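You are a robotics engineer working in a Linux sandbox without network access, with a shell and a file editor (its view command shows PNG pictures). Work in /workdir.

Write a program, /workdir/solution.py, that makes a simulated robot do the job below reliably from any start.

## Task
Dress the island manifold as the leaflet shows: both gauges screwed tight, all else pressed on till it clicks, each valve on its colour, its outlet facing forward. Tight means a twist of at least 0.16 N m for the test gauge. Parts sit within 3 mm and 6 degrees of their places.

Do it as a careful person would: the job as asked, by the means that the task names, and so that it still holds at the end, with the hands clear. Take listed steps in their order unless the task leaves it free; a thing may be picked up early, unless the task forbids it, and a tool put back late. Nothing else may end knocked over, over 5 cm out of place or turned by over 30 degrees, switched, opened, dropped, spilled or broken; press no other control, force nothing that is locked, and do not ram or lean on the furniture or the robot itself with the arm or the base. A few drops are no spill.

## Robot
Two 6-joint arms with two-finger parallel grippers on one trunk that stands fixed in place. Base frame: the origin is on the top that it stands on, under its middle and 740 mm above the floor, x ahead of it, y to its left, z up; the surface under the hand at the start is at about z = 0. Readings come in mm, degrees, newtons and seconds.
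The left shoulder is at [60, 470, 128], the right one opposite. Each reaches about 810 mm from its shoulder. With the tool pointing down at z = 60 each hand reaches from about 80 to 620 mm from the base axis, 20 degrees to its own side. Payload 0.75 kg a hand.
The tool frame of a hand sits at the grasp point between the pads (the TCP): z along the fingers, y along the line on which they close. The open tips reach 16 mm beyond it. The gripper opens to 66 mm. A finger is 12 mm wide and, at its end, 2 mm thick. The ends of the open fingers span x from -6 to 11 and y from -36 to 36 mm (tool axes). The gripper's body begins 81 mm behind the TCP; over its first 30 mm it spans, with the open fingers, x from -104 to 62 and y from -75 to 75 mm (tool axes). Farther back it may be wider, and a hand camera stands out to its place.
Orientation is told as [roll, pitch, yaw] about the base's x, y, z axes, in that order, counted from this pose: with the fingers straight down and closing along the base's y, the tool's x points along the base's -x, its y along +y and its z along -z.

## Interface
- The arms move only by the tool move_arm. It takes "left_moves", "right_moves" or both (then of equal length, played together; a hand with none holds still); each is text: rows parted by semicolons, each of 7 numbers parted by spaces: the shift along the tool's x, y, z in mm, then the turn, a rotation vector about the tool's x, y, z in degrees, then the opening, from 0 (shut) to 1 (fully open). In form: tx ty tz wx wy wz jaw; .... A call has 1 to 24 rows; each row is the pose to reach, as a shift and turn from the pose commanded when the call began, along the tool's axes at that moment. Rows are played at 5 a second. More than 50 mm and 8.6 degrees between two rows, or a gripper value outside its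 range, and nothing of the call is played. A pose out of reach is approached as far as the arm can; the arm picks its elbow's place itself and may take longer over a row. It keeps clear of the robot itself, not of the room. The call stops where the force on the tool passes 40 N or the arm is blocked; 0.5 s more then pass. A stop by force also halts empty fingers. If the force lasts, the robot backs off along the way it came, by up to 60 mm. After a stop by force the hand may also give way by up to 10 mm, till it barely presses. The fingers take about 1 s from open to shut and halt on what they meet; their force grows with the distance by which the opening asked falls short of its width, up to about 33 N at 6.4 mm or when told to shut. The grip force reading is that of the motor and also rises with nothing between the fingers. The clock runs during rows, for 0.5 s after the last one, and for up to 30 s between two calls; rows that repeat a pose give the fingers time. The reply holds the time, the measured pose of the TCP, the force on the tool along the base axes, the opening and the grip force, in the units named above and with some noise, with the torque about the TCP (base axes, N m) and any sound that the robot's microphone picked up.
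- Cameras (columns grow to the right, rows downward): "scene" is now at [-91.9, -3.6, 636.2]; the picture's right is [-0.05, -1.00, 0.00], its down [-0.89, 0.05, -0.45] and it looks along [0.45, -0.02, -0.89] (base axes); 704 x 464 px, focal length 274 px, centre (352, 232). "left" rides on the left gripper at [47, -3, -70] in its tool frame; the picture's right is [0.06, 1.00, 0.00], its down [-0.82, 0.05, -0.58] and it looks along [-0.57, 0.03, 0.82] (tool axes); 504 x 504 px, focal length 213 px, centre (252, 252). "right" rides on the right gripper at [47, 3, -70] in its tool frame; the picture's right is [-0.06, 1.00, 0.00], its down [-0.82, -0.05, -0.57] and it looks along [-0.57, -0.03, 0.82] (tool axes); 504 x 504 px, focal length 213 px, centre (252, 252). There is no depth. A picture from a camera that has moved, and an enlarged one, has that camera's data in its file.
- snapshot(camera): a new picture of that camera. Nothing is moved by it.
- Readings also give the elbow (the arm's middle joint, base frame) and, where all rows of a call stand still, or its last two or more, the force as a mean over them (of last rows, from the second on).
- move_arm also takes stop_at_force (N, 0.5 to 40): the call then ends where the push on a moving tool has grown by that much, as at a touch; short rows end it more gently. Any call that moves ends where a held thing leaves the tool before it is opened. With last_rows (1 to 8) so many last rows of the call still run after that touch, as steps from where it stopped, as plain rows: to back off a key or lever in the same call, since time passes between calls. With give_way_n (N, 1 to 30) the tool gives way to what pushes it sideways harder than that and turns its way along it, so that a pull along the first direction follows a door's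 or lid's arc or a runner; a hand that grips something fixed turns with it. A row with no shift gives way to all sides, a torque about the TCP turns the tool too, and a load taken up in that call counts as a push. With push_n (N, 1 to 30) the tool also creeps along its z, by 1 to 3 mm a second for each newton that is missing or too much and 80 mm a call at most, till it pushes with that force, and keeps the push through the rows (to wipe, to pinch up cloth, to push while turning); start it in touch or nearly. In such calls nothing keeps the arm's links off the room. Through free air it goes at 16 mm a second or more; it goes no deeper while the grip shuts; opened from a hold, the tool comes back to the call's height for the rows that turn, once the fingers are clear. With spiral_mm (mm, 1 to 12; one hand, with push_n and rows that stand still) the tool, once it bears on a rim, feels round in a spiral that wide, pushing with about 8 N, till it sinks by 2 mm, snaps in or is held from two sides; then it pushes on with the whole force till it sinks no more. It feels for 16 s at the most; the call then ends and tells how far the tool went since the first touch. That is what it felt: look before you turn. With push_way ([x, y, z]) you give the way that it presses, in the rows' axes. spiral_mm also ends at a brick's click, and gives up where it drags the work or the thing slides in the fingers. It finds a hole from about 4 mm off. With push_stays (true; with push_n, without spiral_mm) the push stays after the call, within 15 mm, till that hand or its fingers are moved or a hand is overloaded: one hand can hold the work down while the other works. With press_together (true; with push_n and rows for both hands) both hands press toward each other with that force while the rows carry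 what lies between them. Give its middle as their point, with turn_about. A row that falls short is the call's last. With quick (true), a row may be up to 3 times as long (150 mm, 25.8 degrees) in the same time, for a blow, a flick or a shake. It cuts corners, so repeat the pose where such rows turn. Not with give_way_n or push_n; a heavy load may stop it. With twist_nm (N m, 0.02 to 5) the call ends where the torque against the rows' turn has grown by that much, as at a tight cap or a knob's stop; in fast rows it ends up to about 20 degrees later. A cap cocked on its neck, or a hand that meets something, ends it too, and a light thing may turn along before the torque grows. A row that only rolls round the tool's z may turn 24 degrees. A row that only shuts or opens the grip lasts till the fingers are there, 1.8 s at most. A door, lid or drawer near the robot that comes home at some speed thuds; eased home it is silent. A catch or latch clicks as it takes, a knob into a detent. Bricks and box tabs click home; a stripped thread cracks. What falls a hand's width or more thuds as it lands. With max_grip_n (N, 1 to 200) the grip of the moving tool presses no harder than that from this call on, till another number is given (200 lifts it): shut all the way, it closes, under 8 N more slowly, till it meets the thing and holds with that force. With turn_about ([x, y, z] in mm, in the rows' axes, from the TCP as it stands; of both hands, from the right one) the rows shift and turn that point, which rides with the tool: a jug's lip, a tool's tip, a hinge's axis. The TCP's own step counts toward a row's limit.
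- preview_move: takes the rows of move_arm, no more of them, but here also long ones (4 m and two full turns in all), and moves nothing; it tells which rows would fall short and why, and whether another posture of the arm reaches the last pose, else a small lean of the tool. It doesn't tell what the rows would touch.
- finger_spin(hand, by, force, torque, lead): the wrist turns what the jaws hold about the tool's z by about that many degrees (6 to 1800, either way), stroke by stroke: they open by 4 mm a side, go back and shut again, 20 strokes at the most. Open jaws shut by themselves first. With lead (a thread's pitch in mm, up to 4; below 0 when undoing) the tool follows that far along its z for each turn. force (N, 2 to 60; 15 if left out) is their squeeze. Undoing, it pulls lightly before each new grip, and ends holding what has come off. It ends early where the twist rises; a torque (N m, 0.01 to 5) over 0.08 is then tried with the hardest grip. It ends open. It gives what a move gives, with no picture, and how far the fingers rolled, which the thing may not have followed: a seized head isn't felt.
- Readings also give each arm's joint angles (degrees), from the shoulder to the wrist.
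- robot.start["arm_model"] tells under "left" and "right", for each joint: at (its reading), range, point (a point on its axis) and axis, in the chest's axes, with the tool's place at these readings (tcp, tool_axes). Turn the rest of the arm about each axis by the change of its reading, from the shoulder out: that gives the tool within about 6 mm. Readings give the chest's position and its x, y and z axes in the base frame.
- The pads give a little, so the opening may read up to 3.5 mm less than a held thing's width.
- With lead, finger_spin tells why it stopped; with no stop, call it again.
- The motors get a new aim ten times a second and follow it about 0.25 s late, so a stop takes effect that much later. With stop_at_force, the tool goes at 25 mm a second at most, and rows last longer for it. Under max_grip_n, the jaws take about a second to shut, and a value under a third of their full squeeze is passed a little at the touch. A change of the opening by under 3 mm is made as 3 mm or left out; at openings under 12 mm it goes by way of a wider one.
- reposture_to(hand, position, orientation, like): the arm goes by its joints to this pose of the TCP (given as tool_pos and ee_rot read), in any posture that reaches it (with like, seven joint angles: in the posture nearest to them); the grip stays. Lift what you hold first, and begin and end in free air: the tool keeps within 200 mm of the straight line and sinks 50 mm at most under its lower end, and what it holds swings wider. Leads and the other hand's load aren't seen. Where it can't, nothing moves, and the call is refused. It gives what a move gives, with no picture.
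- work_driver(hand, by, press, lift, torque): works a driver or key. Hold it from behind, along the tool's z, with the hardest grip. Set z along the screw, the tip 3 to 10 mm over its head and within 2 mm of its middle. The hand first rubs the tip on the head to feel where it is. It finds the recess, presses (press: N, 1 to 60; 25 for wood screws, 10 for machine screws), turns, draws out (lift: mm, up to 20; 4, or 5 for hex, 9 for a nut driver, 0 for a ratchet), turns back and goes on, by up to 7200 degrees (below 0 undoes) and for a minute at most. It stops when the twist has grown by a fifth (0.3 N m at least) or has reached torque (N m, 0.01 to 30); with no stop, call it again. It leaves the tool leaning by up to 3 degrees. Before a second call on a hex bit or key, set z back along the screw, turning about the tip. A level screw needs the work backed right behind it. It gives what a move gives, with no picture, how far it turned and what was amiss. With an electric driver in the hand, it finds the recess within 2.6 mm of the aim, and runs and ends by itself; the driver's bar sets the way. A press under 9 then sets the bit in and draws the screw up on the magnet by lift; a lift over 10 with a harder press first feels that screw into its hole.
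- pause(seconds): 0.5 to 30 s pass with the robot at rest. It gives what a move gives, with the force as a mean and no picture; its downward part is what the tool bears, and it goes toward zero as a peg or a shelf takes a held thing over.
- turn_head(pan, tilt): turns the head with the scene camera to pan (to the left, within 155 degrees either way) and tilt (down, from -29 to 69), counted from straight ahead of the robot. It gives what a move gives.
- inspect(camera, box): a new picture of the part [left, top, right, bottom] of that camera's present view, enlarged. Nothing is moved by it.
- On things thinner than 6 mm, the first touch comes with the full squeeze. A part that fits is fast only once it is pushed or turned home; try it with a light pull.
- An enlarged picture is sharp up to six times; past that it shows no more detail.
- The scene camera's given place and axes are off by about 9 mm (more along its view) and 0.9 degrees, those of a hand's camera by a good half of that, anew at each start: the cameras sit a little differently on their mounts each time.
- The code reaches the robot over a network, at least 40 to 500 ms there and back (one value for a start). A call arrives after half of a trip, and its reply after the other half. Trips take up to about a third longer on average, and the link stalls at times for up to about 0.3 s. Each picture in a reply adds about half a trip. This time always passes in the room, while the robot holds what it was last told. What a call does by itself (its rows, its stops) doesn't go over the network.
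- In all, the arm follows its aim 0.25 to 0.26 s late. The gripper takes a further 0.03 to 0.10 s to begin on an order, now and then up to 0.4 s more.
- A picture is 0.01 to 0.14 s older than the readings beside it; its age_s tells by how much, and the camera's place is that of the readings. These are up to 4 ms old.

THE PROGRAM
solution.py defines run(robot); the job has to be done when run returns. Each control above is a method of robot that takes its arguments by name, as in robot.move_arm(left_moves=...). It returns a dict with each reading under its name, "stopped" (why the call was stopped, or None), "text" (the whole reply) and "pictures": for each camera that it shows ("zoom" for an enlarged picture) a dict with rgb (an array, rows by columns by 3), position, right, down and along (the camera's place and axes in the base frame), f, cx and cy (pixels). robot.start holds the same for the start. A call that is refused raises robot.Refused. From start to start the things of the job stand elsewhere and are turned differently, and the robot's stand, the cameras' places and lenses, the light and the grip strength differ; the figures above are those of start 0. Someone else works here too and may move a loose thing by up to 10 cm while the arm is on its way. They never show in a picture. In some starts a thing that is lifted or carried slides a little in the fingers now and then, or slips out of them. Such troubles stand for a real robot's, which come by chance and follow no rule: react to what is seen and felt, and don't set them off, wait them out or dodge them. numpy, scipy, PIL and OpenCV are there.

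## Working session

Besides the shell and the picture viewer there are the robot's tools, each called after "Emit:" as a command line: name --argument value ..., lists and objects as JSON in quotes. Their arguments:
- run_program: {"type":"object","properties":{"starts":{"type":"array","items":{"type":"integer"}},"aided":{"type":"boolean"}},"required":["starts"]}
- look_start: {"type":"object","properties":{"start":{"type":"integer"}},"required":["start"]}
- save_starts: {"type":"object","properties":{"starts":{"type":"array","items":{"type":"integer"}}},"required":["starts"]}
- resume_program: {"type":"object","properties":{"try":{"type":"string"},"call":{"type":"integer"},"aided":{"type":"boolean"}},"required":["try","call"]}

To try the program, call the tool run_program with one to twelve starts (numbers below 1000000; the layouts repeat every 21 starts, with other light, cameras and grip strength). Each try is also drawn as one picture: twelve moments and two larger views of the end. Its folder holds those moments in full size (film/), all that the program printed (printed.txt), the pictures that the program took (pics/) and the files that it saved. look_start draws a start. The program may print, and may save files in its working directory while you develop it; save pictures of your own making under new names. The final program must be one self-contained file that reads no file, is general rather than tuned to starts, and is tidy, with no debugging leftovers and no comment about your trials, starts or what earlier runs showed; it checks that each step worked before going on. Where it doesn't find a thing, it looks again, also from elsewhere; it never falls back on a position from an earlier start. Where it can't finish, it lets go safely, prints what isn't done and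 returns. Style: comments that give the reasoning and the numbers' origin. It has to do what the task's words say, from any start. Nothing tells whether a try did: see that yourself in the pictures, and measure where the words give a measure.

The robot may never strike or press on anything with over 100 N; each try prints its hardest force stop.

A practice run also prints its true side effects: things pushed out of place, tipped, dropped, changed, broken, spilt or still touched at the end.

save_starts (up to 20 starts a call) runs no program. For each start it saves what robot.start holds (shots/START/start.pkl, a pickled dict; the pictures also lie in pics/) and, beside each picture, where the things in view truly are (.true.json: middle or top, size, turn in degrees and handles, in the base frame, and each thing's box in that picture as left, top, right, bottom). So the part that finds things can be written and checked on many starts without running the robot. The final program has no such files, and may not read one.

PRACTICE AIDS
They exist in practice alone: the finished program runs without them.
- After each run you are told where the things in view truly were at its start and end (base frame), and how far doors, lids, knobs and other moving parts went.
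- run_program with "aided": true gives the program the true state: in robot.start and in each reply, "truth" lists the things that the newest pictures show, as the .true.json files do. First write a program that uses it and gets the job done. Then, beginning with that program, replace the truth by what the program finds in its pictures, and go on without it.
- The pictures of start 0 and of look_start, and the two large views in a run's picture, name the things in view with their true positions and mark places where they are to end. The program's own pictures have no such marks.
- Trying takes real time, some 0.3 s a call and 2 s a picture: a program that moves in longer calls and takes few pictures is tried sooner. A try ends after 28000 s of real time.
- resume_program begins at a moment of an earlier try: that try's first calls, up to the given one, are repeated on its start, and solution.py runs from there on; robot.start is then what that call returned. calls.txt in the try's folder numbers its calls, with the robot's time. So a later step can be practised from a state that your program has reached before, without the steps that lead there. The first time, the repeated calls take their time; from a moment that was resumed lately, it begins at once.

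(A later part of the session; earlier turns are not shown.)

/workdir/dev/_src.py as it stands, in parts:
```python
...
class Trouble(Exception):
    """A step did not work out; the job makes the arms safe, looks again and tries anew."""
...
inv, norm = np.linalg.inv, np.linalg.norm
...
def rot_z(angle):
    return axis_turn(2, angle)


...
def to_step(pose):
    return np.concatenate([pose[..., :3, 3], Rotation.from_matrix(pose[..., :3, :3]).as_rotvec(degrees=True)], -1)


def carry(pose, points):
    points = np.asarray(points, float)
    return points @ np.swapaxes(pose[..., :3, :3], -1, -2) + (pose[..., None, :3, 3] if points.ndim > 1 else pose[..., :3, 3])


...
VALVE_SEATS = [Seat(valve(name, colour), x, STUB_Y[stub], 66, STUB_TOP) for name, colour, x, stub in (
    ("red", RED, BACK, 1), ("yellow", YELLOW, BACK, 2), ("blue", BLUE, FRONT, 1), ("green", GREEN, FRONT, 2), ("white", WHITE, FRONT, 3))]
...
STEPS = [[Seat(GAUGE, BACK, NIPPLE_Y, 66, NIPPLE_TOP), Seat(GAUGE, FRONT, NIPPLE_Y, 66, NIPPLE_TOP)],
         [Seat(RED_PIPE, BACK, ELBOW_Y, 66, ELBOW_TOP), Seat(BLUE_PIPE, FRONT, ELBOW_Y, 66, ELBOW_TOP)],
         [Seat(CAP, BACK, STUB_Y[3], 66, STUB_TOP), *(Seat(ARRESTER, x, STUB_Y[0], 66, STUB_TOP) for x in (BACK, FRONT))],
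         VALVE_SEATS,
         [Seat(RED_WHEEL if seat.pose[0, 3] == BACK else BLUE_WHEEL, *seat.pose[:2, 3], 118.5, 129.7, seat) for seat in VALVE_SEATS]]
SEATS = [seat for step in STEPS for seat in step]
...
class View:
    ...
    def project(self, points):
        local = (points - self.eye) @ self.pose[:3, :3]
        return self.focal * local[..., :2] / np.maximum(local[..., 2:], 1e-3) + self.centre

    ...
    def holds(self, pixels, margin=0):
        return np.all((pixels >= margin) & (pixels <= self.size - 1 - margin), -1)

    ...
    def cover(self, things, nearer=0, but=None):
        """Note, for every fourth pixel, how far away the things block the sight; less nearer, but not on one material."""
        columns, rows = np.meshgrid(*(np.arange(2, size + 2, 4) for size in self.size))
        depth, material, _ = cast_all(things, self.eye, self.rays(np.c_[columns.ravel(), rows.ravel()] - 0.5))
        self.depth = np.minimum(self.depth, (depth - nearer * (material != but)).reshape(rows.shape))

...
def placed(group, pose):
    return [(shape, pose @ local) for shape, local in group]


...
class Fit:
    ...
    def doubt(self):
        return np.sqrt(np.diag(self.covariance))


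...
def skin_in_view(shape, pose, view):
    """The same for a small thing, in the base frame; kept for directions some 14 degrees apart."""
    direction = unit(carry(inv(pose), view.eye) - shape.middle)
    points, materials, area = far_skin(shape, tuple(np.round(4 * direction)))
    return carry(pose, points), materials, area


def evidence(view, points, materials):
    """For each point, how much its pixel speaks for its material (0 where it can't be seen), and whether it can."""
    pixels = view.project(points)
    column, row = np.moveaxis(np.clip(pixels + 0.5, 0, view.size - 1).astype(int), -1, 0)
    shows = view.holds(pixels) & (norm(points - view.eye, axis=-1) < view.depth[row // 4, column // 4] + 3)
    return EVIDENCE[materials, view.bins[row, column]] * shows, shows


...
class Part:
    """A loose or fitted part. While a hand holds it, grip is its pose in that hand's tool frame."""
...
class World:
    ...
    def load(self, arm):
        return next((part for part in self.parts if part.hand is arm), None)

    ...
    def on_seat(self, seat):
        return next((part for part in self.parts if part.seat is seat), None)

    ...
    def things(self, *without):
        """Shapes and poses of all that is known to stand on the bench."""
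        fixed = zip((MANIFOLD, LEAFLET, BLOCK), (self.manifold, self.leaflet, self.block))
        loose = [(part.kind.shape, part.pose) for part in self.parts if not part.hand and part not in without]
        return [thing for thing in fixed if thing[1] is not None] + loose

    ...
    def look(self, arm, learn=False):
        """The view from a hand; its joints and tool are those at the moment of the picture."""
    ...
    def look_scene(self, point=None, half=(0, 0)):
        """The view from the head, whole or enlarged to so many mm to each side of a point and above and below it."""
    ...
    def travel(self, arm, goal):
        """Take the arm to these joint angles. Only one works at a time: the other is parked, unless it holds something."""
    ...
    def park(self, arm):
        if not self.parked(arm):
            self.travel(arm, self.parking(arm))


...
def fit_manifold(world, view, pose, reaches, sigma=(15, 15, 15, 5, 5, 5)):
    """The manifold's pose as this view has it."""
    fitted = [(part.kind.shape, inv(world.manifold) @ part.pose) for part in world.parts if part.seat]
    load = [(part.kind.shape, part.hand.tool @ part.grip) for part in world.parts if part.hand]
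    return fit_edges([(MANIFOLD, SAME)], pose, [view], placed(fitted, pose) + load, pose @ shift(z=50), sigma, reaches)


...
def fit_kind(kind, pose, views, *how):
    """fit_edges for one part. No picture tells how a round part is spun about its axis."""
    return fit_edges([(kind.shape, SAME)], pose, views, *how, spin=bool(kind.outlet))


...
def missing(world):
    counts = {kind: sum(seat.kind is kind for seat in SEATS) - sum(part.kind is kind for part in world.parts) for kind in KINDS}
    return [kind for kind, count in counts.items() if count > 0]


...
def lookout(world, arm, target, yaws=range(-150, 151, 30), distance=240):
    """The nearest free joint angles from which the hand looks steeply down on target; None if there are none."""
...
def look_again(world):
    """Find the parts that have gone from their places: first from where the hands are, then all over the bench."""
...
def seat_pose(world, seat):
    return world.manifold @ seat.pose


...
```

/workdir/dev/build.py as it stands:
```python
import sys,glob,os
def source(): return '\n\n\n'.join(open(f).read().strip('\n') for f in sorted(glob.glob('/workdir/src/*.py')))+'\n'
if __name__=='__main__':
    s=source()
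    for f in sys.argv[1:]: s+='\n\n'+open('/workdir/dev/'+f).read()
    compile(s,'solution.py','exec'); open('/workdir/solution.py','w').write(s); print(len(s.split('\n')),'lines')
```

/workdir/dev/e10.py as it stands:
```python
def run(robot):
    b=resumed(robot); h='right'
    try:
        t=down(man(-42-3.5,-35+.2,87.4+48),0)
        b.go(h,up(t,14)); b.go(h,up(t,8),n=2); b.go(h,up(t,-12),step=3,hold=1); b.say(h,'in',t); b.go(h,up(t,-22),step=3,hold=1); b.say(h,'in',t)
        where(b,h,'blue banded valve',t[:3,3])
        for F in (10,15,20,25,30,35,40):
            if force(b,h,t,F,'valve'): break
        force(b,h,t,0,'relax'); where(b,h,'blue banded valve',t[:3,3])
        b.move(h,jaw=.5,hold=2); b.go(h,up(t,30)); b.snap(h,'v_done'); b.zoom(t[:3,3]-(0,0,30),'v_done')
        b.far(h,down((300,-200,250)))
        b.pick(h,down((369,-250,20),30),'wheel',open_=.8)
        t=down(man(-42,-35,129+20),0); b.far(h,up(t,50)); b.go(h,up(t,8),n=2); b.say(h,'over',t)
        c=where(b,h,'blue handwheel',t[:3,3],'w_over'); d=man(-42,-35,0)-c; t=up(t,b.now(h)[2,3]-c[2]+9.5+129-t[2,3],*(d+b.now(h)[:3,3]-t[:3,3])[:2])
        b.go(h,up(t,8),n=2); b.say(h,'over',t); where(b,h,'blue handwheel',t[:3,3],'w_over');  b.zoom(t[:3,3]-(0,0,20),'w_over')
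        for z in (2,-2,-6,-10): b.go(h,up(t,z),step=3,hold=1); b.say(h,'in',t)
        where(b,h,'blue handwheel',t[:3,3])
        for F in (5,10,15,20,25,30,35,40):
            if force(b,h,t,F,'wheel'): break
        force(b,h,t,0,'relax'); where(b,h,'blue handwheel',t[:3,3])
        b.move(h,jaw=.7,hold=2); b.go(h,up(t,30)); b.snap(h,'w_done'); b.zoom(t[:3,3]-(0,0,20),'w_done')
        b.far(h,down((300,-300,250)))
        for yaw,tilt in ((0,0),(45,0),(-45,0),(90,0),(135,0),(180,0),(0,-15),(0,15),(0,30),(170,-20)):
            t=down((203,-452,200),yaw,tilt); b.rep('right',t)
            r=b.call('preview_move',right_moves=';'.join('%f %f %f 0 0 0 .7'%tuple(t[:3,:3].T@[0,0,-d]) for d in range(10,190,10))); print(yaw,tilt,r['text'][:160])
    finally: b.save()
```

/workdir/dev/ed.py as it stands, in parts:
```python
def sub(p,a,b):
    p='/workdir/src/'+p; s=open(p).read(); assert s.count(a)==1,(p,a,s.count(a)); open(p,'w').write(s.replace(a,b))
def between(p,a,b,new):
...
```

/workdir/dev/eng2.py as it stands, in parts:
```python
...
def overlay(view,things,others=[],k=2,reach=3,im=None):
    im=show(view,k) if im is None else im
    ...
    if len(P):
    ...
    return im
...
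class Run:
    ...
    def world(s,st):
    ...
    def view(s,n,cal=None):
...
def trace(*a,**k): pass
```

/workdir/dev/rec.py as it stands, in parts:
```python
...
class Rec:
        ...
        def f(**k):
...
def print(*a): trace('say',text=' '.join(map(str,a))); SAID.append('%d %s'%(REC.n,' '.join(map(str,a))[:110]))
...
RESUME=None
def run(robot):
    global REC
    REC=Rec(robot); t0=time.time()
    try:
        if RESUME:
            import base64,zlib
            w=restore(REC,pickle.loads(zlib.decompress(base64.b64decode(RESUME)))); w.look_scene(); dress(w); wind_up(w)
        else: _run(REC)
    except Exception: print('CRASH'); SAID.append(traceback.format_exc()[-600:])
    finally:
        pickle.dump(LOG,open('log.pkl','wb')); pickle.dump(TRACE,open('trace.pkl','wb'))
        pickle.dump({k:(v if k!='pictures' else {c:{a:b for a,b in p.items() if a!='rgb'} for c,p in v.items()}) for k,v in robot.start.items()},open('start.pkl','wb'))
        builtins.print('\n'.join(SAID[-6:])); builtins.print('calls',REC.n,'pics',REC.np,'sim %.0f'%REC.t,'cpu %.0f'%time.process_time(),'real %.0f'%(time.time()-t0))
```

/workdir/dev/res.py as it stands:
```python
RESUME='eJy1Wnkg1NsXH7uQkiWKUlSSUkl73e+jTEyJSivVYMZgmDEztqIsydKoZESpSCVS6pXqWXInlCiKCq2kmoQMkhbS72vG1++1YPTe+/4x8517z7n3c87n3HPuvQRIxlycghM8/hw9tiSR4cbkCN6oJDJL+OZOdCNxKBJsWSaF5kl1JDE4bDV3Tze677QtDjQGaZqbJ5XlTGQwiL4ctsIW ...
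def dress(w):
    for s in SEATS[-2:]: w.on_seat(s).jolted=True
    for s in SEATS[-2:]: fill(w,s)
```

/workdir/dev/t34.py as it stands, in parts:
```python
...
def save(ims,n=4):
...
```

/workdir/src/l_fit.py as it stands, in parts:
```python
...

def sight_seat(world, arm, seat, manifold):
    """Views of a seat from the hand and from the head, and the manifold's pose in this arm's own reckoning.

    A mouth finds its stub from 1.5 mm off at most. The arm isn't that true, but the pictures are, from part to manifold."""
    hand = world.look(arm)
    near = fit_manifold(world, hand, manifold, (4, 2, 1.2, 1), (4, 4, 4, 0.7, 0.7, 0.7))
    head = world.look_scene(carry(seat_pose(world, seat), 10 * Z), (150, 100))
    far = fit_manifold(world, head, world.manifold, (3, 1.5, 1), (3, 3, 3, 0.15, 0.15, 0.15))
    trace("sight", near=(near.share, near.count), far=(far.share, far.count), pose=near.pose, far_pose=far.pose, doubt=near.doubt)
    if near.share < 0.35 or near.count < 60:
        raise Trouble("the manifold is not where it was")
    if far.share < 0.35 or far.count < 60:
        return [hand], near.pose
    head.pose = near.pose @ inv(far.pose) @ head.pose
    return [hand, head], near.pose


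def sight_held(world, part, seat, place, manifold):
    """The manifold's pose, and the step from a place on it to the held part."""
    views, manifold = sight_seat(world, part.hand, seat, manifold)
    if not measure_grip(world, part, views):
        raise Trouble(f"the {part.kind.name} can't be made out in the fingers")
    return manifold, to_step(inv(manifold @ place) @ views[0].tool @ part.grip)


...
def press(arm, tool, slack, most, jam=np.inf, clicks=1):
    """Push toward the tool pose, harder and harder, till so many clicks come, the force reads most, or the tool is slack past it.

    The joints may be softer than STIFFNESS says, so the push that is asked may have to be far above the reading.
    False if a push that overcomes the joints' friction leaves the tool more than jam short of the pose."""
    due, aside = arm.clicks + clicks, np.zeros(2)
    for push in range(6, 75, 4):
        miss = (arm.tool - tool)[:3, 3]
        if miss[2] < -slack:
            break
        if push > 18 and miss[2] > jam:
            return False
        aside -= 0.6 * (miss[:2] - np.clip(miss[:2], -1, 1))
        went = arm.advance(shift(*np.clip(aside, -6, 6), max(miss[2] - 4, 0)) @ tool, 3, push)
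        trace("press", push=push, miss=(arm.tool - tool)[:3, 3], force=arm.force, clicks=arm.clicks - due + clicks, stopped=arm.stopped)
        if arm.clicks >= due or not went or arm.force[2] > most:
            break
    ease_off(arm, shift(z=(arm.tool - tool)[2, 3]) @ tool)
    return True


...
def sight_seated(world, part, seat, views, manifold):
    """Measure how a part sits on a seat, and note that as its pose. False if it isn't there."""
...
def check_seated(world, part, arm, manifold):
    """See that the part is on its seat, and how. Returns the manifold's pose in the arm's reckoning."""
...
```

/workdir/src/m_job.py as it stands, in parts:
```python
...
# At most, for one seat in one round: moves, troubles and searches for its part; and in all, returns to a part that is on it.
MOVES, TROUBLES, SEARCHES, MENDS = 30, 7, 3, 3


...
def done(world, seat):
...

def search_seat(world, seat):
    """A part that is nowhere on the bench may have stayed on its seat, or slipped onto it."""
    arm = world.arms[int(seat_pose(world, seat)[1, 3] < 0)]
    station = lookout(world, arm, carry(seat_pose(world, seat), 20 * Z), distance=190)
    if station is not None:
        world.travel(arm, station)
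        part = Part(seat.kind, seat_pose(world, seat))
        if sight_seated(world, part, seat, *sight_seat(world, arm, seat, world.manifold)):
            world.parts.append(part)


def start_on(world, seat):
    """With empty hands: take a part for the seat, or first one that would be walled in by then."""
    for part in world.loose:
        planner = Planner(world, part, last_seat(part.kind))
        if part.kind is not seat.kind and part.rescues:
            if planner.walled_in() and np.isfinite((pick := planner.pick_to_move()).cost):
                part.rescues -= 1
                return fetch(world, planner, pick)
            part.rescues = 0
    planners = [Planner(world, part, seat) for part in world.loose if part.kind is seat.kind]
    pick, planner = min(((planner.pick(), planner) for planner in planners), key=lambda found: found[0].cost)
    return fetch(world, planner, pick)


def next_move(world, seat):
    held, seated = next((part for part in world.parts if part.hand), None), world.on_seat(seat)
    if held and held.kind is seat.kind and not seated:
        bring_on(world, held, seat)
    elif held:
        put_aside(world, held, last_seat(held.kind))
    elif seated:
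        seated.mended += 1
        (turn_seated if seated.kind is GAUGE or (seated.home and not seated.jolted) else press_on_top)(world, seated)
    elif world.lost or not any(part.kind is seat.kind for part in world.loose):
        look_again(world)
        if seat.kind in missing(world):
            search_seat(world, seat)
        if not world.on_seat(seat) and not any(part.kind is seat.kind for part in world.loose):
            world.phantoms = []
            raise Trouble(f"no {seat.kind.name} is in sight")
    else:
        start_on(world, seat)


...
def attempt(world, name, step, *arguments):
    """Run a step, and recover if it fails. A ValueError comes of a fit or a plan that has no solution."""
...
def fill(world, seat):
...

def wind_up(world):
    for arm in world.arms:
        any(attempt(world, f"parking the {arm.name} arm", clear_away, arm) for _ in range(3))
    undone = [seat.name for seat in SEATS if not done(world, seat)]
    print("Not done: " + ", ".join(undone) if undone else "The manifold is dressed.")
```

View /workdir/pics/a.png

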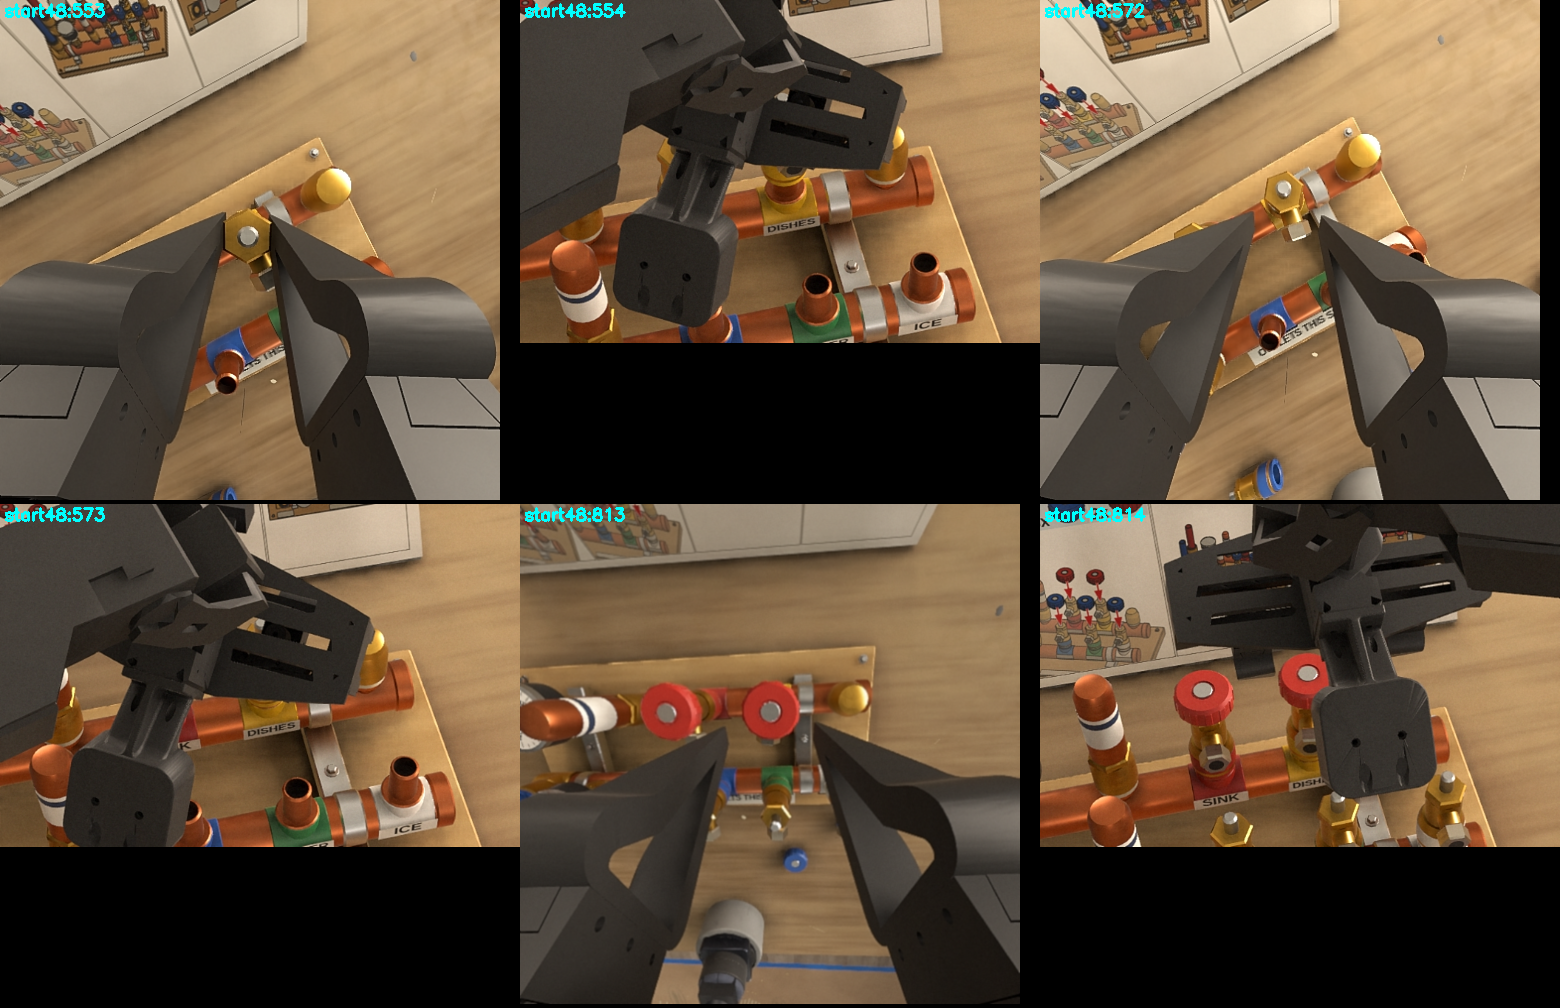

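```bash
cd /workdir/dev; export OMP_NUM_THREADS=1 OPENBLAS_NUM_THREADS=1; cat > t62.py <<'E'
from eng2 import *
R=Run('032_start48')
v=R.view(572); w=v.w; seat=[s for s in SEATS if s.name=='back yellow valve'][0]; part=w.on_seat(seat)
man=[t for t in R.T if t['tag']=='sight' and t['n']==573][0]['pose']; home=man@seat.pose; others=placed(w.things(part),man@inv(w.manifold))
v.cover(others+v.screens,-5)
for y in range(-20,21,5):
    p=home@rot_z(y); f=fit_kind(part.kind,p,[v],others,home,(1,1,4,2,2,8),(4,2,1.2,1))
    print(y,evidence(v,*skin_in_view(part.kind.shape,p,v)[:2])[0].mean().round(3),f.share.round(2),f.count,to_step(inv(home)@f.pose).round(1))
ims=[]
for y in (0,-10):
    K=6; big=cv2.resize(v.rgb,None,fx=K,fy=K,interpolation=cv2.INTER_CUBIC); im=overlay(v,[(part.kind.shape,home@rot_z(y))],others,K,4,big); x,yy=(v.project(carry(home,(0,0,45)))*K).astype(int); ims.append(im[yy-300:yy+300,x-300:x+300])
Image.fromarray(np.concatenate(ims,1)).save('/workdir/pics/a.png')
# all later head views
for t in R.T:
    if t['tag']=='sight' and t['n']>573:
        h=R.view(t['n']); w=h.w; man=t['far_pose']; out=[]
        for s in VALVE_SEATS:
            p=w.on_seat(s)
            if p is None: continue
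            others=placed(w.things(p),man@inv(w.manifold)); home=man@s.pose
            fs=[fit_kind(p.kind,home@rot_z(y),[h],others,home,(1,1,4,2,2,8),(4,2,1.2,1)) for y in (0,)]
            out.append('%s %.2f %3d %5.1f+-%.1f'%(p.kind.name[:3],fs[0].share,fs[0].count,to_step(inv(home)@fs[0].pose)[5],fs[0].doubt[5]))
        if t['n']%3==0: print(t['n'],' | '.join(out))
E
python3 t62.py
```

```text
-20 0.75 0.44 57 [  0.   -0.4   0.    0.2   1.  -18.9]
-15 0.619 0.54 66 [-0.  -0.4  0.4  0.4  0.9 -9.5]
-10 0.656 0.52 62 [ 0.1 -0.3  0.1  0.6  0.7 -9.5]
-5 0.703 0.51 62 [-0.1 -0.4  0.1  0.4  1.  -9.2]
0 0.634 0.41 45 [-0.  -0.  -0.3  0.6  1.  -0.2]
5 0.624 0.42 47 [ 0.  -0.  -0.2  0.6  0.9  0. ]
10 0.671 0.45 49 [ 0.  -0.4 -0.3  0.5  0.9 12.9]
15 0.75 0.46 51 [-0.3 -0.5 -1.6  0.2  0.8 13.4]
20 0.741 0.4 45 [-0.3 -0.1 -1.3  0.5  0.8 16.5]
615 red 0.00   0   0.0+-8.0 | yel 0.00   0   0.0+-8.0
627 red 0.00   0  -0.0+-8.0 | yel 0.00   0  -0.0+-8.0 | blu 0.70  91   0.5+-0.5
687 red 0.70  45   0.1+-2.5 | yel 0.72  39  -6.6+-2.8 | blu 0.00   0  -0.0+-8.0
726 red 0.86 151   0.3+-0.4 | yel 0.74 137  -9.9+-0.4 | blu 0.79 123   0.5+-0.4 | gre 0.79 129  -0.1+-0.4
762 red 0.85 105   0.4+-0.5 | yel 0.80 130 -10.1+-0.4 | blu 0.76  80  -0.3+-1.3 | gre 0.80 114  -0.3+-0.6 | whi 0.78  98   1.8+-1.6
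777 red 0.94 112   0.1+-0.5 | yel 0.83 137 -10.1+-0.4 | blu 0.79  83  -1.9+-1.7 | gre 0.81 114   0.2+-0.6 | whi 0.75  94  -0.5+-1.4
798 red 0.94 108   0.3+-0.6 | yel 0.76  29  -1.1+-5.4 | blu 0.79  57  -1.3+-2.1 | gre 0.84  46  -4.5+-1.7 | whi 0.87 116  -1.2+-0.5
801 red 0.95 111   0.1+-0.5 | yel 0.72  23  -0.5+-6.1 | blu 0.81  59  -1.0+-2.0 | gre 0.81  25  -2.7+-2.4 | whi 0.85 110  -1.1+-0.5
870 red 0.95  98   0.2+-0.6 | yel 0.61  11  -5.4+-1.8 | blu 0.81  64   1.0+-0.8 | gre 0.58  84   0.0+-0.5 | whi 0.83 128  -1.2+-0.5
873 red 0.94  97   0.2+-0.6 | yel 0.00   0  -0.0+-8.0 | blu 0.79  61   0.9+-0.8 | gre 0.54  74  -0.6+-0.6 | whi 0.82 127  -1.1+-0.5
885 red 0.94  97   0.2+-0.6 | yel 0.73  62 -10.0+-0.7 | blu 0.82  63   0.7+-0.8 | gre 0.83  70  -1.3+-0.8 | whi 0.81 125  -1.1+-0.5
900 red 0.94 100   0.2+-0.6 | yel 0.88  51  -9.1+-0.8 | blu 0.79  59   1.1+-0.9 | gre 0.80  66  -0.8+-0.8 | whi 0.70  65  -1.5+-0.7
921 red 0.95 101   0.1+-0.6 | yel 0.74  43  -8.8+-0.8 | blu 0.81  62   0.8+-0.7 | gre 0.88  43  -0.8+-0.9 | whi 0.20   4   0.8+-7.4
```

View /workdir/pics/a.png

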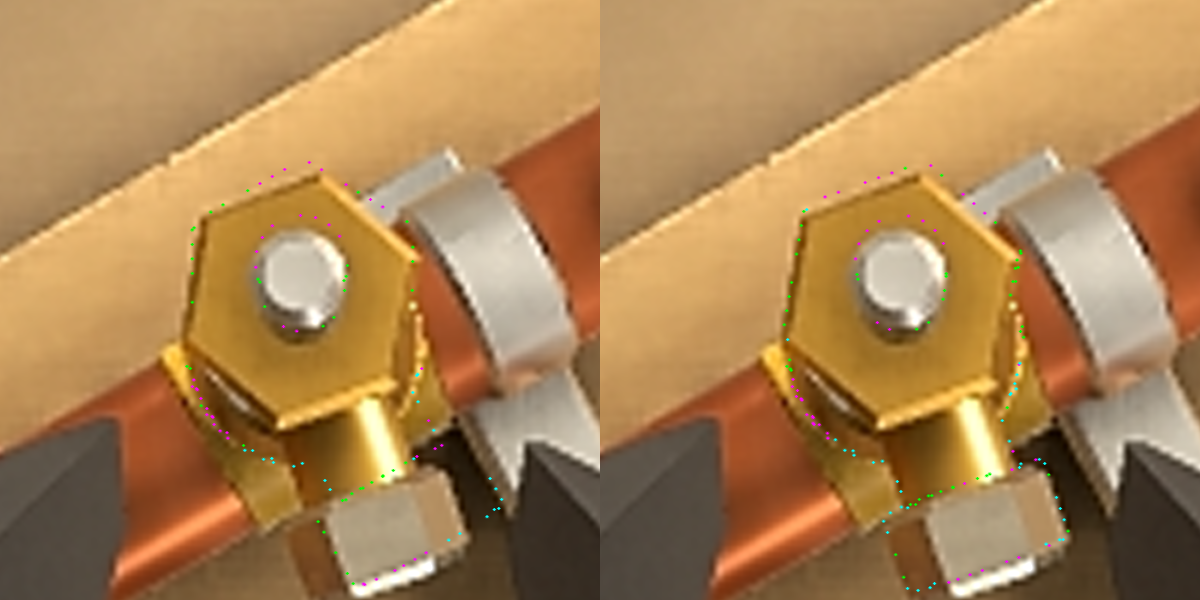

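```bash
cd /workdir/dev; export OMP_NUM_THREADS=1 OPENBLAS_NUM_THREADS=1; cat > t63.py <<'E'
from eng2 import *
R=Run('032_start55')
for n in list(range(705,712))+list(range(911,921)):
    e=R.L[n-1]
    if e['name']=='move_arm': print(n,e['stack'][-3:-1],e.get('heard'),e.get('right_tool_pos'),e.get('right_ee_rot'),e.get('right_finger_gap'),e['right_force'],e['right_wrist_torque'])
Z_={}
for d in glob.glob('/workdir/runs/03[02]_start*'):
    for t in pickle.load(open(d+'/trace.pkl','rb')):
        if t['tag']=='seated' and t['share']>0.75 and t['doubt'][2]<0.5: Z_.setdefault(t['kind'].split()[-1],[]).append(t['miss'][2])
for k,v in Z_.items(): print(k,len(v),np.percentile(v,[0,5,25,50,75,95,100]))
for t in R.T:
    if t['tag']=='sight' and t['n']>712:
        h=R.view(t['n']); w=h.w; man=t['far_pose']; out=[]
        for s in SEATS[9:12]+SEATS[14:]:
            p=w.on_seat(s)
            if p is None: out.append(' '*22); continue
            others=placed(w.things(p),man@inv(w.manifold)); home=man@s.pose
            f=fit_kind(p.kind,home,[h],others,home,(.3,.3,4,2,2,8),(4,2,1.2,1)); m=to_step(inv(home)@f.pose)
            out.append('%3d z%5.1f rx%5.1f ry%4.1f'%(f.count,m[2],m[3],m[4]) if f.count>80 else ' '*22)
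        if out[2].strip() or out[5].strip(): print(t['n'],'|'.join(out))
E
python3 t63.py
```

```text
705 ['press', 'advance'] None [278.5, -143.4, 131.5] [0.7, 3.3, 28.2] 19.8 [1.1, 1.1, 9.1] [-0.2, 0.22, 0.03]
706 ['press', 'advance'] None [278.4, -143.7, 129.1] [0.7, 3.1, 28.2] 19.8 [-1.1, -0.2, 14.7] [-0.13, 0.0, 0.03]
707 ['press', 'advance'] snap [278.4, -143.5, 124.3] [0.7, 3.1, 28.2] 19.8 [2.4, 2.4, 15.7] [-0.29, 0.25, -0.01]
708 ['ease_off', 'follow'] None [278.5, -143.6, 124.3] [0.7, 3.1, 28.2] 19.8 [3.5, 4.4, 1.4] [-0.32, 0.19, 0.03]
709 ['let_go', 'set_jaw'] None [278.5, -143.6, 124.3] [0.7, 3.1, 28.2] 30.8 [2.4, 3.8, 0.6] [-0.22, 0.15, 0.0]
710 ['slide', 'follow'] None [279.6, -142.8, 168.7] [0.8, 3.1, 28.3] 30.8 [1.4, 1.5, -6.3] [0.33, -0.16, 0.01]
911 ['press', 'advance'] None [281.8, -146.2, 140.1] [-0.6, 3.7, -32.3] 33.1 [-0.9, -3.7, 10.0] [0.27, -0.28, -0.01]
912 ['press', 'advance'] None [281.8, -146.2, 140.0] [-0.5, 3.7, -32.3] 33.1 [3.0, 3.3, 17.8] [-0.33, 0.15, 0.05]
913 ['press', 'advance'] snap [281.1, -146.1, 138.6] [-0.6, 3.7, -32.3] 33.2 [2.9, 3.1, 19.7] [-0.16, -0.01, 0.04]
914 ['ease_off', 'follow'] None [281.1, -146.1, 138.7] [-0.6, 3.8, -32.3] 33.1 [2.1, 1.5, 0.2] [-0.16, -0.23, 0.01]
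915 ['let_go', 'set_jaw'] None [280.9, -145.2, 138.4] [-0.5, 4.0, -32.3] 43.1 [2.1, 1.9, -1.1] [0.2, -0.26, -0.03]
916 ['slide', 'follow'] None [283.6, -144.7, 176.3] [-0.7, 4.1, -32.2] 43.1 [1.1, 1.6, -5.5] [0.3, -0.17, -0.04]
920 ['travel', 'follow'] None [268.3, -496.2, 281.9] [0.7, -0.5, -1.3] 43.1 [6.2, -0.3, 4.6] [0.03, -0.35, -0.01]
pipe 47 [-2.68 -2.36 -2.02 -1.84 -1.57 -1.12 -0.82]
cap 23 [-0.93 -0.77 -0.51 -0.1   0.06  0.6   0.84]
valve 80 [-2.4  -1.27 -0.57 -0.29  0.2   0.54  4.46]
handwheel 111 [-3.86 -2.06 -1.21 -0.83 -0.5   0.1   0.97]
arrester 42 [-2.06 -1.86 -1.29 -0.81 -0.5  -0.24 -0.19]
gauge 9 [0.12 0.12 0.17 0.29 0.41 0.54 0.55]
809 104 z -0.6 rx  0.3 ry 0.8|132 z -0.5 rx -0.3 ry 0.6|147 z  0.6 rx  0.1 ry 1.5|                      |                      |                      
816  96 z -0.6 rx  0.4 ry 0.3|130 z -0.4 rx -0.3 ry 0.8|147 z  0.5 rx  0.1 ry 1.4|                      |                      |                      
824  88 z -0.5 rx -0.3 ry 1.2|130 z -0.4 rx -0.3 ry 0.7|147 z  0.5 rx  0.0 ry 1.5|                      |                      |                      
837                       |134 z -0.4 rx -0.2 ry 0.8|148 z  0.4 rx  0.1 ry 1.5|130 z -0.6 rx -0.5 ry 1.3|                      |                      
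852                       |112 z -0.0 rx  0.3 ry 1.4|145 z  0.6 rx  0.4 ry 1.6|112 z -0.8 rx -0.4 ry 1.2|                      |                      
859                       | 92 z -0.5 rx  0.1 ry 0.9|149 z  0.6 rx  0.4 ry 1.6|                      |                      |                      
865                       |                      |148 z  0.6 rx  0.3 ry 1.5|                      |                      |                      
875                       |                      |147 z  0.6 rx  0.4 ry 1.6|113 z -0.9 rx -0.5 ry 1.1|121 z -0.8 rx  0.3 ry 1.2|                      
901                       |                      |145 z  0.5 rx  0.3 ry 1.7|134 z -0.8 rx -0.0 ry 1.7|141 z -0.9 rx  0.3 ry 1.1|                      
905                       |                      |133 z  0.7 rx  0.3 ry 2.0|133 z -0.7 rx -0.0 ry 1.7|142 z -0.9 rx  0.4 ry 1.1|                      
909                       |                      |103 z  0.5 rx  0.2 ry 1.0|133 z -0.8 rx -0.0 ry 1.5|142 z -0.9 rx  0.6 ry 1.1|                      
918                       | 83 z -0.0 rx  0.1 ry 1.2|102 z  0.3 rx -1.4 ry 1.2|135 z -0.7 rx -0.1 ry 1.8|140 z -0.9 rx  0.3 ry 1.1|153 z  0.2 rx -3.7 ry 2.4
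```

```bash
cd /workdir/dev; export OMP_NUM_THREADS=1 OPENBLAS_NUM_THREADS=1; cat > t64.py <<'E'
# head-measured heights of seated parts, and how their press ended
from eng2 import *
from multiprocessing import Pool
def one(d):
    R=Run(d); T=R.T; res={}; pr={}; seat=None
    for t in T:
        if t['tag']=='move': seat=t['seat']
        if t['tag']=='press': pr.setdefault(seat,[]).append((t['push'],round(t['miss'][2],1),round(t['force'][2]),t['clicks']))
    S=[t for t in T if t['tag']=='sight' and t['far'][1]>60]
    for t in S[len(S)//3::3]+S[-1:]:
        h=R.view(t['n']); w=h.w; man=t['far_pose']
        for s in SEATS[2:]:
            p=w.on_seat(s)
            if p is None or not h.holds(h.project(p.place),20) or len(res.get(s.name,[]))>=5: continue
            others=placed(w.things(p),man@inv(w.manifold)); home=man@s.pose
            f=fit_kind(p.kind,home,[h],others,home,(.3,.3,4,2,2,8),(3,1.5,1)); m=to_step(inv(home)@f.pose)
            if f.count>80 and f.share>.6 and f.doubt[2]<.5: res.setdefault(s.name,[]).append(m[2])
    return [(d[14:],k,np.median(v),np.ptp(v),len(v),pr.get(k)) for k,v in res.items()]
if __name__=='__main__':
    ds=[d for d in sorted(sum([glob.glob(f'/workdir/runs/{a}_start*') for a in sys.argv[1:]],[])) if os.path.exists(d+'/trace.pkl')]
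    out=sum(Pool(2).map(one,ds),[]); pickle.dump(out,open('t64.pkl','wb'))
    G={}
    for r in out: G.setdefault(r[1],[]).append(r)
    for k,v in G.items():
        z=np.array([r[2] for r in v]); print('%-45s'%k,len(v),np.percentile(z,[0,10,50,90,100]))
        for r in v:
            if r[2]>np.median(z)+.55: print('     HIGH',r[0],round(r[2],2),round(r[3],1),r[4],[tuple(map(float,x)) for x in r[5][-3:]])
E
time python3 t64.py 029 030 032 2>&1 | cut -c1-200
```

```text
back arrester                                 34 [-0.16 -0.04  0.03  0.07  0.18]
back red valve                                31 [-0.51 -0.33 -0.22  0.43  0.92]
     HIGH 029_start41 0.92 1.0 5 [(22.0, 2.7, 22.0, 0.0), (26.0, -1.7, 19.0, 0.0), (30.0, -1.9, 21.0, 1.0)]
     HIGH 029_start53 0.85 0.3 5 [(34.0, 5.3, 15.0, 0.0), (38.0, 3.6, 17.0, 0.0), (42.0, -1.1, 24.0, 1.0)]
     HIGH 030_start42 0.87 0.4 5 [(22.0, 3.8, 21.0, 0.0), (26.0, 1.9, 19.0, 0.0), (30.0, 1.4, 26.0, 1.0)]
     HIGH 032_start60 0.43 0.3 5 [(46.0, -2.5, 24.0, 0.0), (50.0, -2.7, 28.0, 0.0), (54.0, -4.0, 30.0, 1.0)]
back yellow valve                             26 [-0.39 -0.3  -0.17  0.04  0.79]
     HIGH 030_start41 0.79 0.7 5 [(6.0, 9.7, 5.0, 0.0), (10.0, 6.3, 7.0, 0.0), (14.0, 1.9, 14.0, 1.0)]
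back red handwheel on the red valve           35 [-1.59 -1.36 -0.7  -0.45 -0.05]
     HIGH 029_start40 -0.05 0.2 5 [(14.0, -2.6, 11.0, 0.0), (18.0, -3.0, 11.0, 0.0), (22.0, -4.0, 14.0, 1.0)]
front blue handwheel on the blue valve        29 [-1.45 -1.02 -0.75 -0.62 -0.45]
front blue handwheel on the green valve       23 [-1.08 -0.98 -0.86 -0.51 -0.21]
     HIGH 029_start40 -0.21 0.0 1 [(10.0, 0.6, 8.0, 0.0), (14.0, -0.1, 9.0, 0.0), (18.0, -0.7, 14.0, 1.0)]
     HIGH 032_start63 -0.24 0.1 3 [(18.0, 0.1, 17.0, 0.0), (22.0, -0.1, 17.0, 0.0), (26.0, -1.3, 25.0, 1.0)]
front blue handwheel on the white valve       18 [-1.16 -0.99 -0.77 -0.46  0.19]
     HIGH 032_start55 0.19 0.0 1 [(10.0, 0.9, 10.0, 0.0), (14.0, 0.8, 18.0, 0.0), (18.0, -0.6, 20.0, 1.0)]
back red handwheel on the yellow valve        20 [-1.69 -0.99 -0.54  0.17  0.29]
     HIGH 030_start45 0.19 0.0 2 [(14.0, -0.4, 12.0, 0.0), (18.0, -0.7, 16.0, 0.0), (22.0, -1.4, 17.0, 1.0)]
     HIGH 030_start57 0.17 0.0 1 [(14.0, 0.8, 15.0, 0.0), (18.0, 0.7, 22.0, 0.0), (22.0, -0.0, 16.0, 1.0)]
     HIGH 032_start50 0.29 0.0 1 [(14.0, -1.6, 9.0, 0.0), (18.0, -1.8, 16.0, 0.0), (22.0, -2.4, 16.0, 1.0)]
front arrester                                4 [-0.15 -0.14 -0.11 -0.04 -0.02]
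front white valve                             3 [-0.32 -0.3  -0.24 -0.05 -0.  ]
real	2m40.600s
user	5m5.801s
sys	0m3.553s
```

```bash
cd /workdir/dev; export OMP_NUM_THREADS=1 OPENBLAS_NUM_THREADS=1; cat > t65.py <<'E'
from eng2 import *
def course(run,name):
    R=Run(run); s=next(s for s in SEATS if s.name==name); ev=[]; cur=None
    mv=[t for t in R.T if t['tag']=='move']
    for e in R.L:
        seat=([t['seat'] for t in mv if t['n']<e['n']] or [''])[-1]
        if e.get('heard') and s.kind.name in seat: ev.append((e['n'],'<%s %s %s>'%(e['heard'],e['stack'][-3],'wheel' if 'wheel' in seat else 'valve')))
    for t in R.T:
        if t['tag']=='sight' and t['far'][1]>60 and R.byn[t['n']]['state']['parts'] and any(p['seat']==SEATS.index(s) for p in R.byn[t['n']]['state']['parts']):
            h=R.view(t['n']); w=h.w; man=t['far_pose']; p=w.on_seat(s)
            others=placed(w.things(p),man@inv(w.manifold)); home=man@s.pose
            f=fit_kind(p.kind,home,[h],others,home,(.3,.3,4,2,2,8),(3,1.5,1)); m=to_step(inv(home)@f.pose)
            if f.count>70 and f.share>.6: ev.append((t['n'],'%.1f'%m[2]))
    print(run,name,' '.join(x if x[0]!='<' else '%d%s'%(n,x) for n,x in sorted(ev)))
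    on=False
    for t in R.T:
        if t['tag']=='move': on=t['seat']==name
        if on and t['tag']=='press' and t['clicks']:
            a='right' if 'right_moves' in R.L[t['n']-1]['args'] else 'left'
            for e in R.L[t['n']-2:t['n']+3]: print('    ',e['n'],e['stack'][-3],e[a+'_tool_pos'],e[a+'_ee_rot'],e[a+'_force'],e[a+'_finger_gap'])
for a in sys.argv[1:]: r,n=a.split(':'); course(r,n)
E
python3 t65.py "029_start41:back red valve" "029_start53:back red valve" "030_start42:back red valve" "030_start41:back yellow valve" "032_start60:back red valve" | cut -c1-330
```

```text
029_start41 back red valve 502<snap press valve> 1.0 1.0 1.0 0.9 1.0 0.7 0.6 0.6 0.6 0.9 0.9 0.7 780<snap press wheel> -0.0 0.0 -0.0 0.0 0.1 0.0 0.2 0.2 0.1 0.1 0.1 0.2 0.1 0.1 0.1 0.2 0.1 0.2 0.2 0.1 0.1 0.1 0.1 0.2 0.1 0.2 0.2
     501 press [358.3, -25.7, 119.4] [0.7, 17.9, -148.8] [4.4, 5.8, 18.8] 19.9
     502 press [358.2, -25.7, 119.2] [0.8, 17.8, -148.9] [5.5, 7.1, 20.6] 19.9
     503 ease_off [358.2, -25.7, 119.2] [0.6, 17.7, -148.8] [-4.7, -6.9, 0.2] 19.9
     504 let_go [358.3, -25.6, 119.3] [0.7, 17.7, -148.8] [-0.8, -2.5, -0.3] 31.0
     505 slide [348.3, -31.5, 164.0] [0.9, 17.4, -149.0] [0.4, 1.0, -5.8] 31.0
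029_start53 back red valve 475<snap press valve> 1.0 1.0 1.0 1.1 1.0 0.9 0.8 0.9 0.9 0.9 0.9 0.9 0.7 0.6 0.7 0.6 0.7 0.4 0.1 0.0 -0.0 -0.3 -0.3 -0.3 800<snap press wheel> -0.3 -0.4 -0.3 -0.4 -0.4 -0.3 -0.3 -0.3 -0.2 -0.2 -0.1 -0.3 -0.2 -0.1 -0.3 -0.2
     474 press [356.9, 25.3, 117.0] [5.4, 12.0, -147.0] [-4.1, -10.3, 17.0] 19.5
     475 press [357.1, 25.1, 112.3] [5.4, 11.9, -146.9] [6.6, 11.5, 24.2] 19.5
     476 ease_off [356.8, 25.4, 112.2] [5.3, 12.1, -146.8] [-4.9, -9.0, -1.5] 19.5
     477 let_go [357.5, 25.6, 113.2] [5.4, 12.3, -146.5] [-3.3, -7.5, -4.5] 31.4
     478 slide [349.1, 21.5, 164.5] [5.3, 12.3, -146.9] [-1.5, -2.4, -4.3] 31.4
030_start42 back red valve 4.4 4.3 490<snap press valve> 0.9 0.9 0.9 1.0 0.9 1.0 1.0 1.0 1.0 1.0 0.9 0.6 0.8 0.8 0.6 760<snap press wheel> 0.2 0.2 0.2 0.2 0.2 0.4 0.4 0.4 0.4
     489 press [362.4, -26.0, 136.1] [-1.4, -10.1, 62.5] [-3.5, -5.6, 19.1] 9.3
     490 press [362.4, -26.1, 135.6] [-1.3, -10.0, 62.5] [2.4, 1.9, 25.6] 9.3
     491 ease_off [362.3, -25.9, 135.6] [-1.2, -10.0, 62.5] [-0.8, -2.2, -0.3] 9.3
     492 slide [362.3, -26.2, 173.9] [-1.2, -9.7, 62.5] [-6.3, -8.2, -6.9] 9.2Traceback (most recent call last):
  File "/workdir/dev/t65.py", line 21, in <module>
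    for a in sys.argv[1:]: r,n=a.split(':'); course(r,n)
                                             ~~~~~~^^^^^
  File "/workdir/dev/t65.py", line 20, in course
    for e in R.L[t['n']-2:t['n']+3]: print('    ',e['n'],e['stack'][-3],e[a+'_tool_pos'],e[a+'_ee_rot'],e[a+'_force'],e[a+'_finger_gap'])
                                                                        ~^^^^^^^^^^^^^^^
KeyError: 'right_tool_pos'
```

```bash
cd /workdir/dev; export OMP_NUM_THREADS=1 OPENBLAS_NUM_THREADS=1; python3 - <<'E'
from ed import *
between('l_fit.py','def sight_seat(','def sight_held(','''def sight_from_head(world, seat):
    """The head's enlarged view of a seat, and the manifold's pose in it; that is None if too little of it shows."""
    head = world.look_scene(carry(seat_pose(world, seat), 10 * Z), (150, 100))
    fit = fit_manifold(world, head, world.manifold, (3, 1.5, 1), (3, 3, 3, 0.15, 0.15, 0.15))
    trace("head", share=fit.share, count=fit.count, pose=fit.pose)
    return head, fit.pose if fit.share > 0.35 and fit.count > 60 else None


def sight_seat(world, arm, seat, manifold):
    """Views of a seat from the hand and from the head, and the manifold's pose in this arm's own reckoning.

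    A mouth finds its stub from 1.5 mm off at most. The arm isn't that true, but the pictures are, from part to manifold."""
    hand = world.look(arm)
    near = fit_manifold(world, hand, manifold, (4, 2, 1.2, 1), (4, 4, 4, 0.7, 0.7, 0.7))
    head, far = sight_from_head(world, seat)
    trace("sight", near=(near.share, near.count), pose=near.pose, far_pose=far, doubt=near.doubt)
    if near.share < 0.35 or near.count < 60:
        raise Trouble("the manifold is not where it was")
    if far is None:
        return [hand], near.pose
    head.pose = near.pose @ inv(far) @ head.pose
    return [hand, head], near.pose


''')
sub('l_fit.py','''        miss = (arm.tool - tool)[:3, 3]
        if miss[2] < -slack:''','''        miss, last = (arm.tool - tool)[:3, 3], arm.clicks >= due            # a click may come 1 mm before the stop: one push more
        if miss[2] < -slack:''')
sub('l_fit.py','''        if arm.clicks >= due or not went or''','''        if last or not went or''')
sub('l_fit.py','''        if push > 18 and miss[2] > jam:''','''        if push > 18 and miss[2] > jam and not last:''')
between('m_job.py','def search_seat(','def start_on(','''def visit(world, seat):
    """Bring the nearer hand to look down on a seat, and return its arm."""
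    arm = world.arms[int(seat_pose(world, seat)[1, 3] < 0)]
    station = lookout(world, arm, carry(seat_pose(world, seat), 20 * Z), distance=190)
    if station is None:
        raise Trouble(f"no hand gets to look at the seat of the {seat.name}")
    world.travel(arm, station)
    return arm


def search_seat(world, seat):
    """A part that is nowhere on the bench may have stayed on its seat, or slipped onto it."""
    part = Part(seat.kind, seat_pose(world, seat))
    if sight_seated(world, part, seat, *sight_seat(world, visit(world, seat), seat, world.manifold)):
        world.parts.append(part)


def review(world, part):
    """See once more how a part sits. With the arms out of the way, the head makes out a valve's turn to half a degree."""
    for arm in world.arms:
        world.park(arm)
    head, manifold = sight_from_head(world, part.seat)
    if manifold is None or not sight_seated(world, part, part.seat, [head], manifold):
        check_seated(world, part, visit(world, part.seat), world.manifold)


''')
sub('m_job.py','''        look_again(world)
        if seat.kind in missing(world):
            search_seat(world, seat)
        if not world.on_seat(seat) and not any(part.kind is seat.kind for part in world.loose):
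            world.phantoms = []
            raise''','''        look_again(world)
        if seat.kind in missing(world):
            world.phantoms = []                             # the next search may believe what this one would not
            search_seat(world, seat)
        if not world.on_seat(seat) and not any(part.kind is seat.kind for part in world.loose):
            raise''')
between('m_job.py','def dress(','def run(','''def work_through(world, seats):
    for seat in seats:
        if seat.on and world.on_seat(seat.on):              # a valve can't be mended once its wheel is on
            fill(world, seat.on)
        if not seat.on or world.on_seat(seat.on):
            fill(world, seat)
    for seat in filter(world.on_seat, seats):
        attempt(world, seat.name, review, world.on_seat(seat))


def dress(world):
    """Step by step, then all once more. What isn't right is tried again before the next step makes it harder to get at."""
    for seats in STEPS + [SEATS]:
        for _ in range(ROUNDS):
            work_through(world, seats)
            if all(done(world, seat) for seat in seats):
                break


''')
sub('m_job.py','''MOVES, TROUBLES, SEARCHES, MENDS = 30, 7, 3, 3
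''','''MOVES, TROUBLES, SEARCHES, MENDS = 30, 7, 3, 4
ROUNDS = 3                      # at most, for each step
''')
s=open('/workdir/src/m_job.py').read()
a=s.index('def run(robot)'); b=s.index('def wind_up(')
s=s[:a]+s[b:].rstrip('\n')+'\n\n\n'+s[a:b].rstrip('\n')+'\n'
open('/workdir/src/m_job.py','w').write(s)
E
sed -n 75,125p ../src/m_job.py; python3 mkres.py 032_start48 743;  python3 build.py rec.py res.py
```

```text
    if manifold is None or not sight_seated(world, part, part.seat, [head], manifold):
        check_seated(world, part, visit(world, part.seat), world.manifold)


def start_on(world, seat):
    """With empty hands: take a part for the seat, or first one that would be walled in by then."""
    for part in world.loose:
        planner = Planner(world, part, last_seat(part.kind))
        if part.kind is not seat.kind and part.rescues:
            if planner.walled_in() and np.isfinite((pick := planner.pick_to_move()).cost):
                part.rescues -= 1
                return fetch(world, planner, pick)
            part.rescues = 0
    planners = [Planner(world, part, seat) for part in world.loose if part.kind is seat.kind]
    pick, planner = min(((planner.pick(), planner) for planner in planners), key=lambda found: found[0].cost)
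    return fetch(world, planner, pick)


def next_move(world, seat):
    held, seated = next((part for part in world.parts if part.hand), None), world.on_seat(seat)
    if held and held.kind is seat.kind and not seated:
        bring_on(world, held, seat)
    elif held:
        put_aside(world, held, last_seat(held.kind))
    elif seated:
        seated.mended += 1
        (turn_seated if seated.kind is GAUGE or (seated.home and not seated.jolted) else press_on_top)(world, seated)
    elif world.lost or not any(part.kind is seat.kind for part in world.loose):
        look_again(world)
        if seat.kind in missing(world):
            world.phantoms = []                             # the next search may believe what this one would not
            search_seat(world, seat)
        if not world.on_seat(seat) and not any(part.kind is seat.kind for part in world.loose):
            raise Trouble(f"no {seat.kind.name} is in sight")
    else:
        start_on(world, seat)


def recover(world):
    """After a mishap: see what the hands still hold, and get them clear of things."""
    reply = world.robot.pause(seconds=1)
    for arm in world.arms:
        if arm.stopped:
            world.jolt(arm)
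        arm.note(reply)
        if (load := world.load(arm)) and not still_held(load):
            world.lose(load)
        with contextlib.suppress(Trouble, world.robot.Refused):
            world.back_off(arm)


resume at call 743 back red handwheel on the red valve
2644 lines
```

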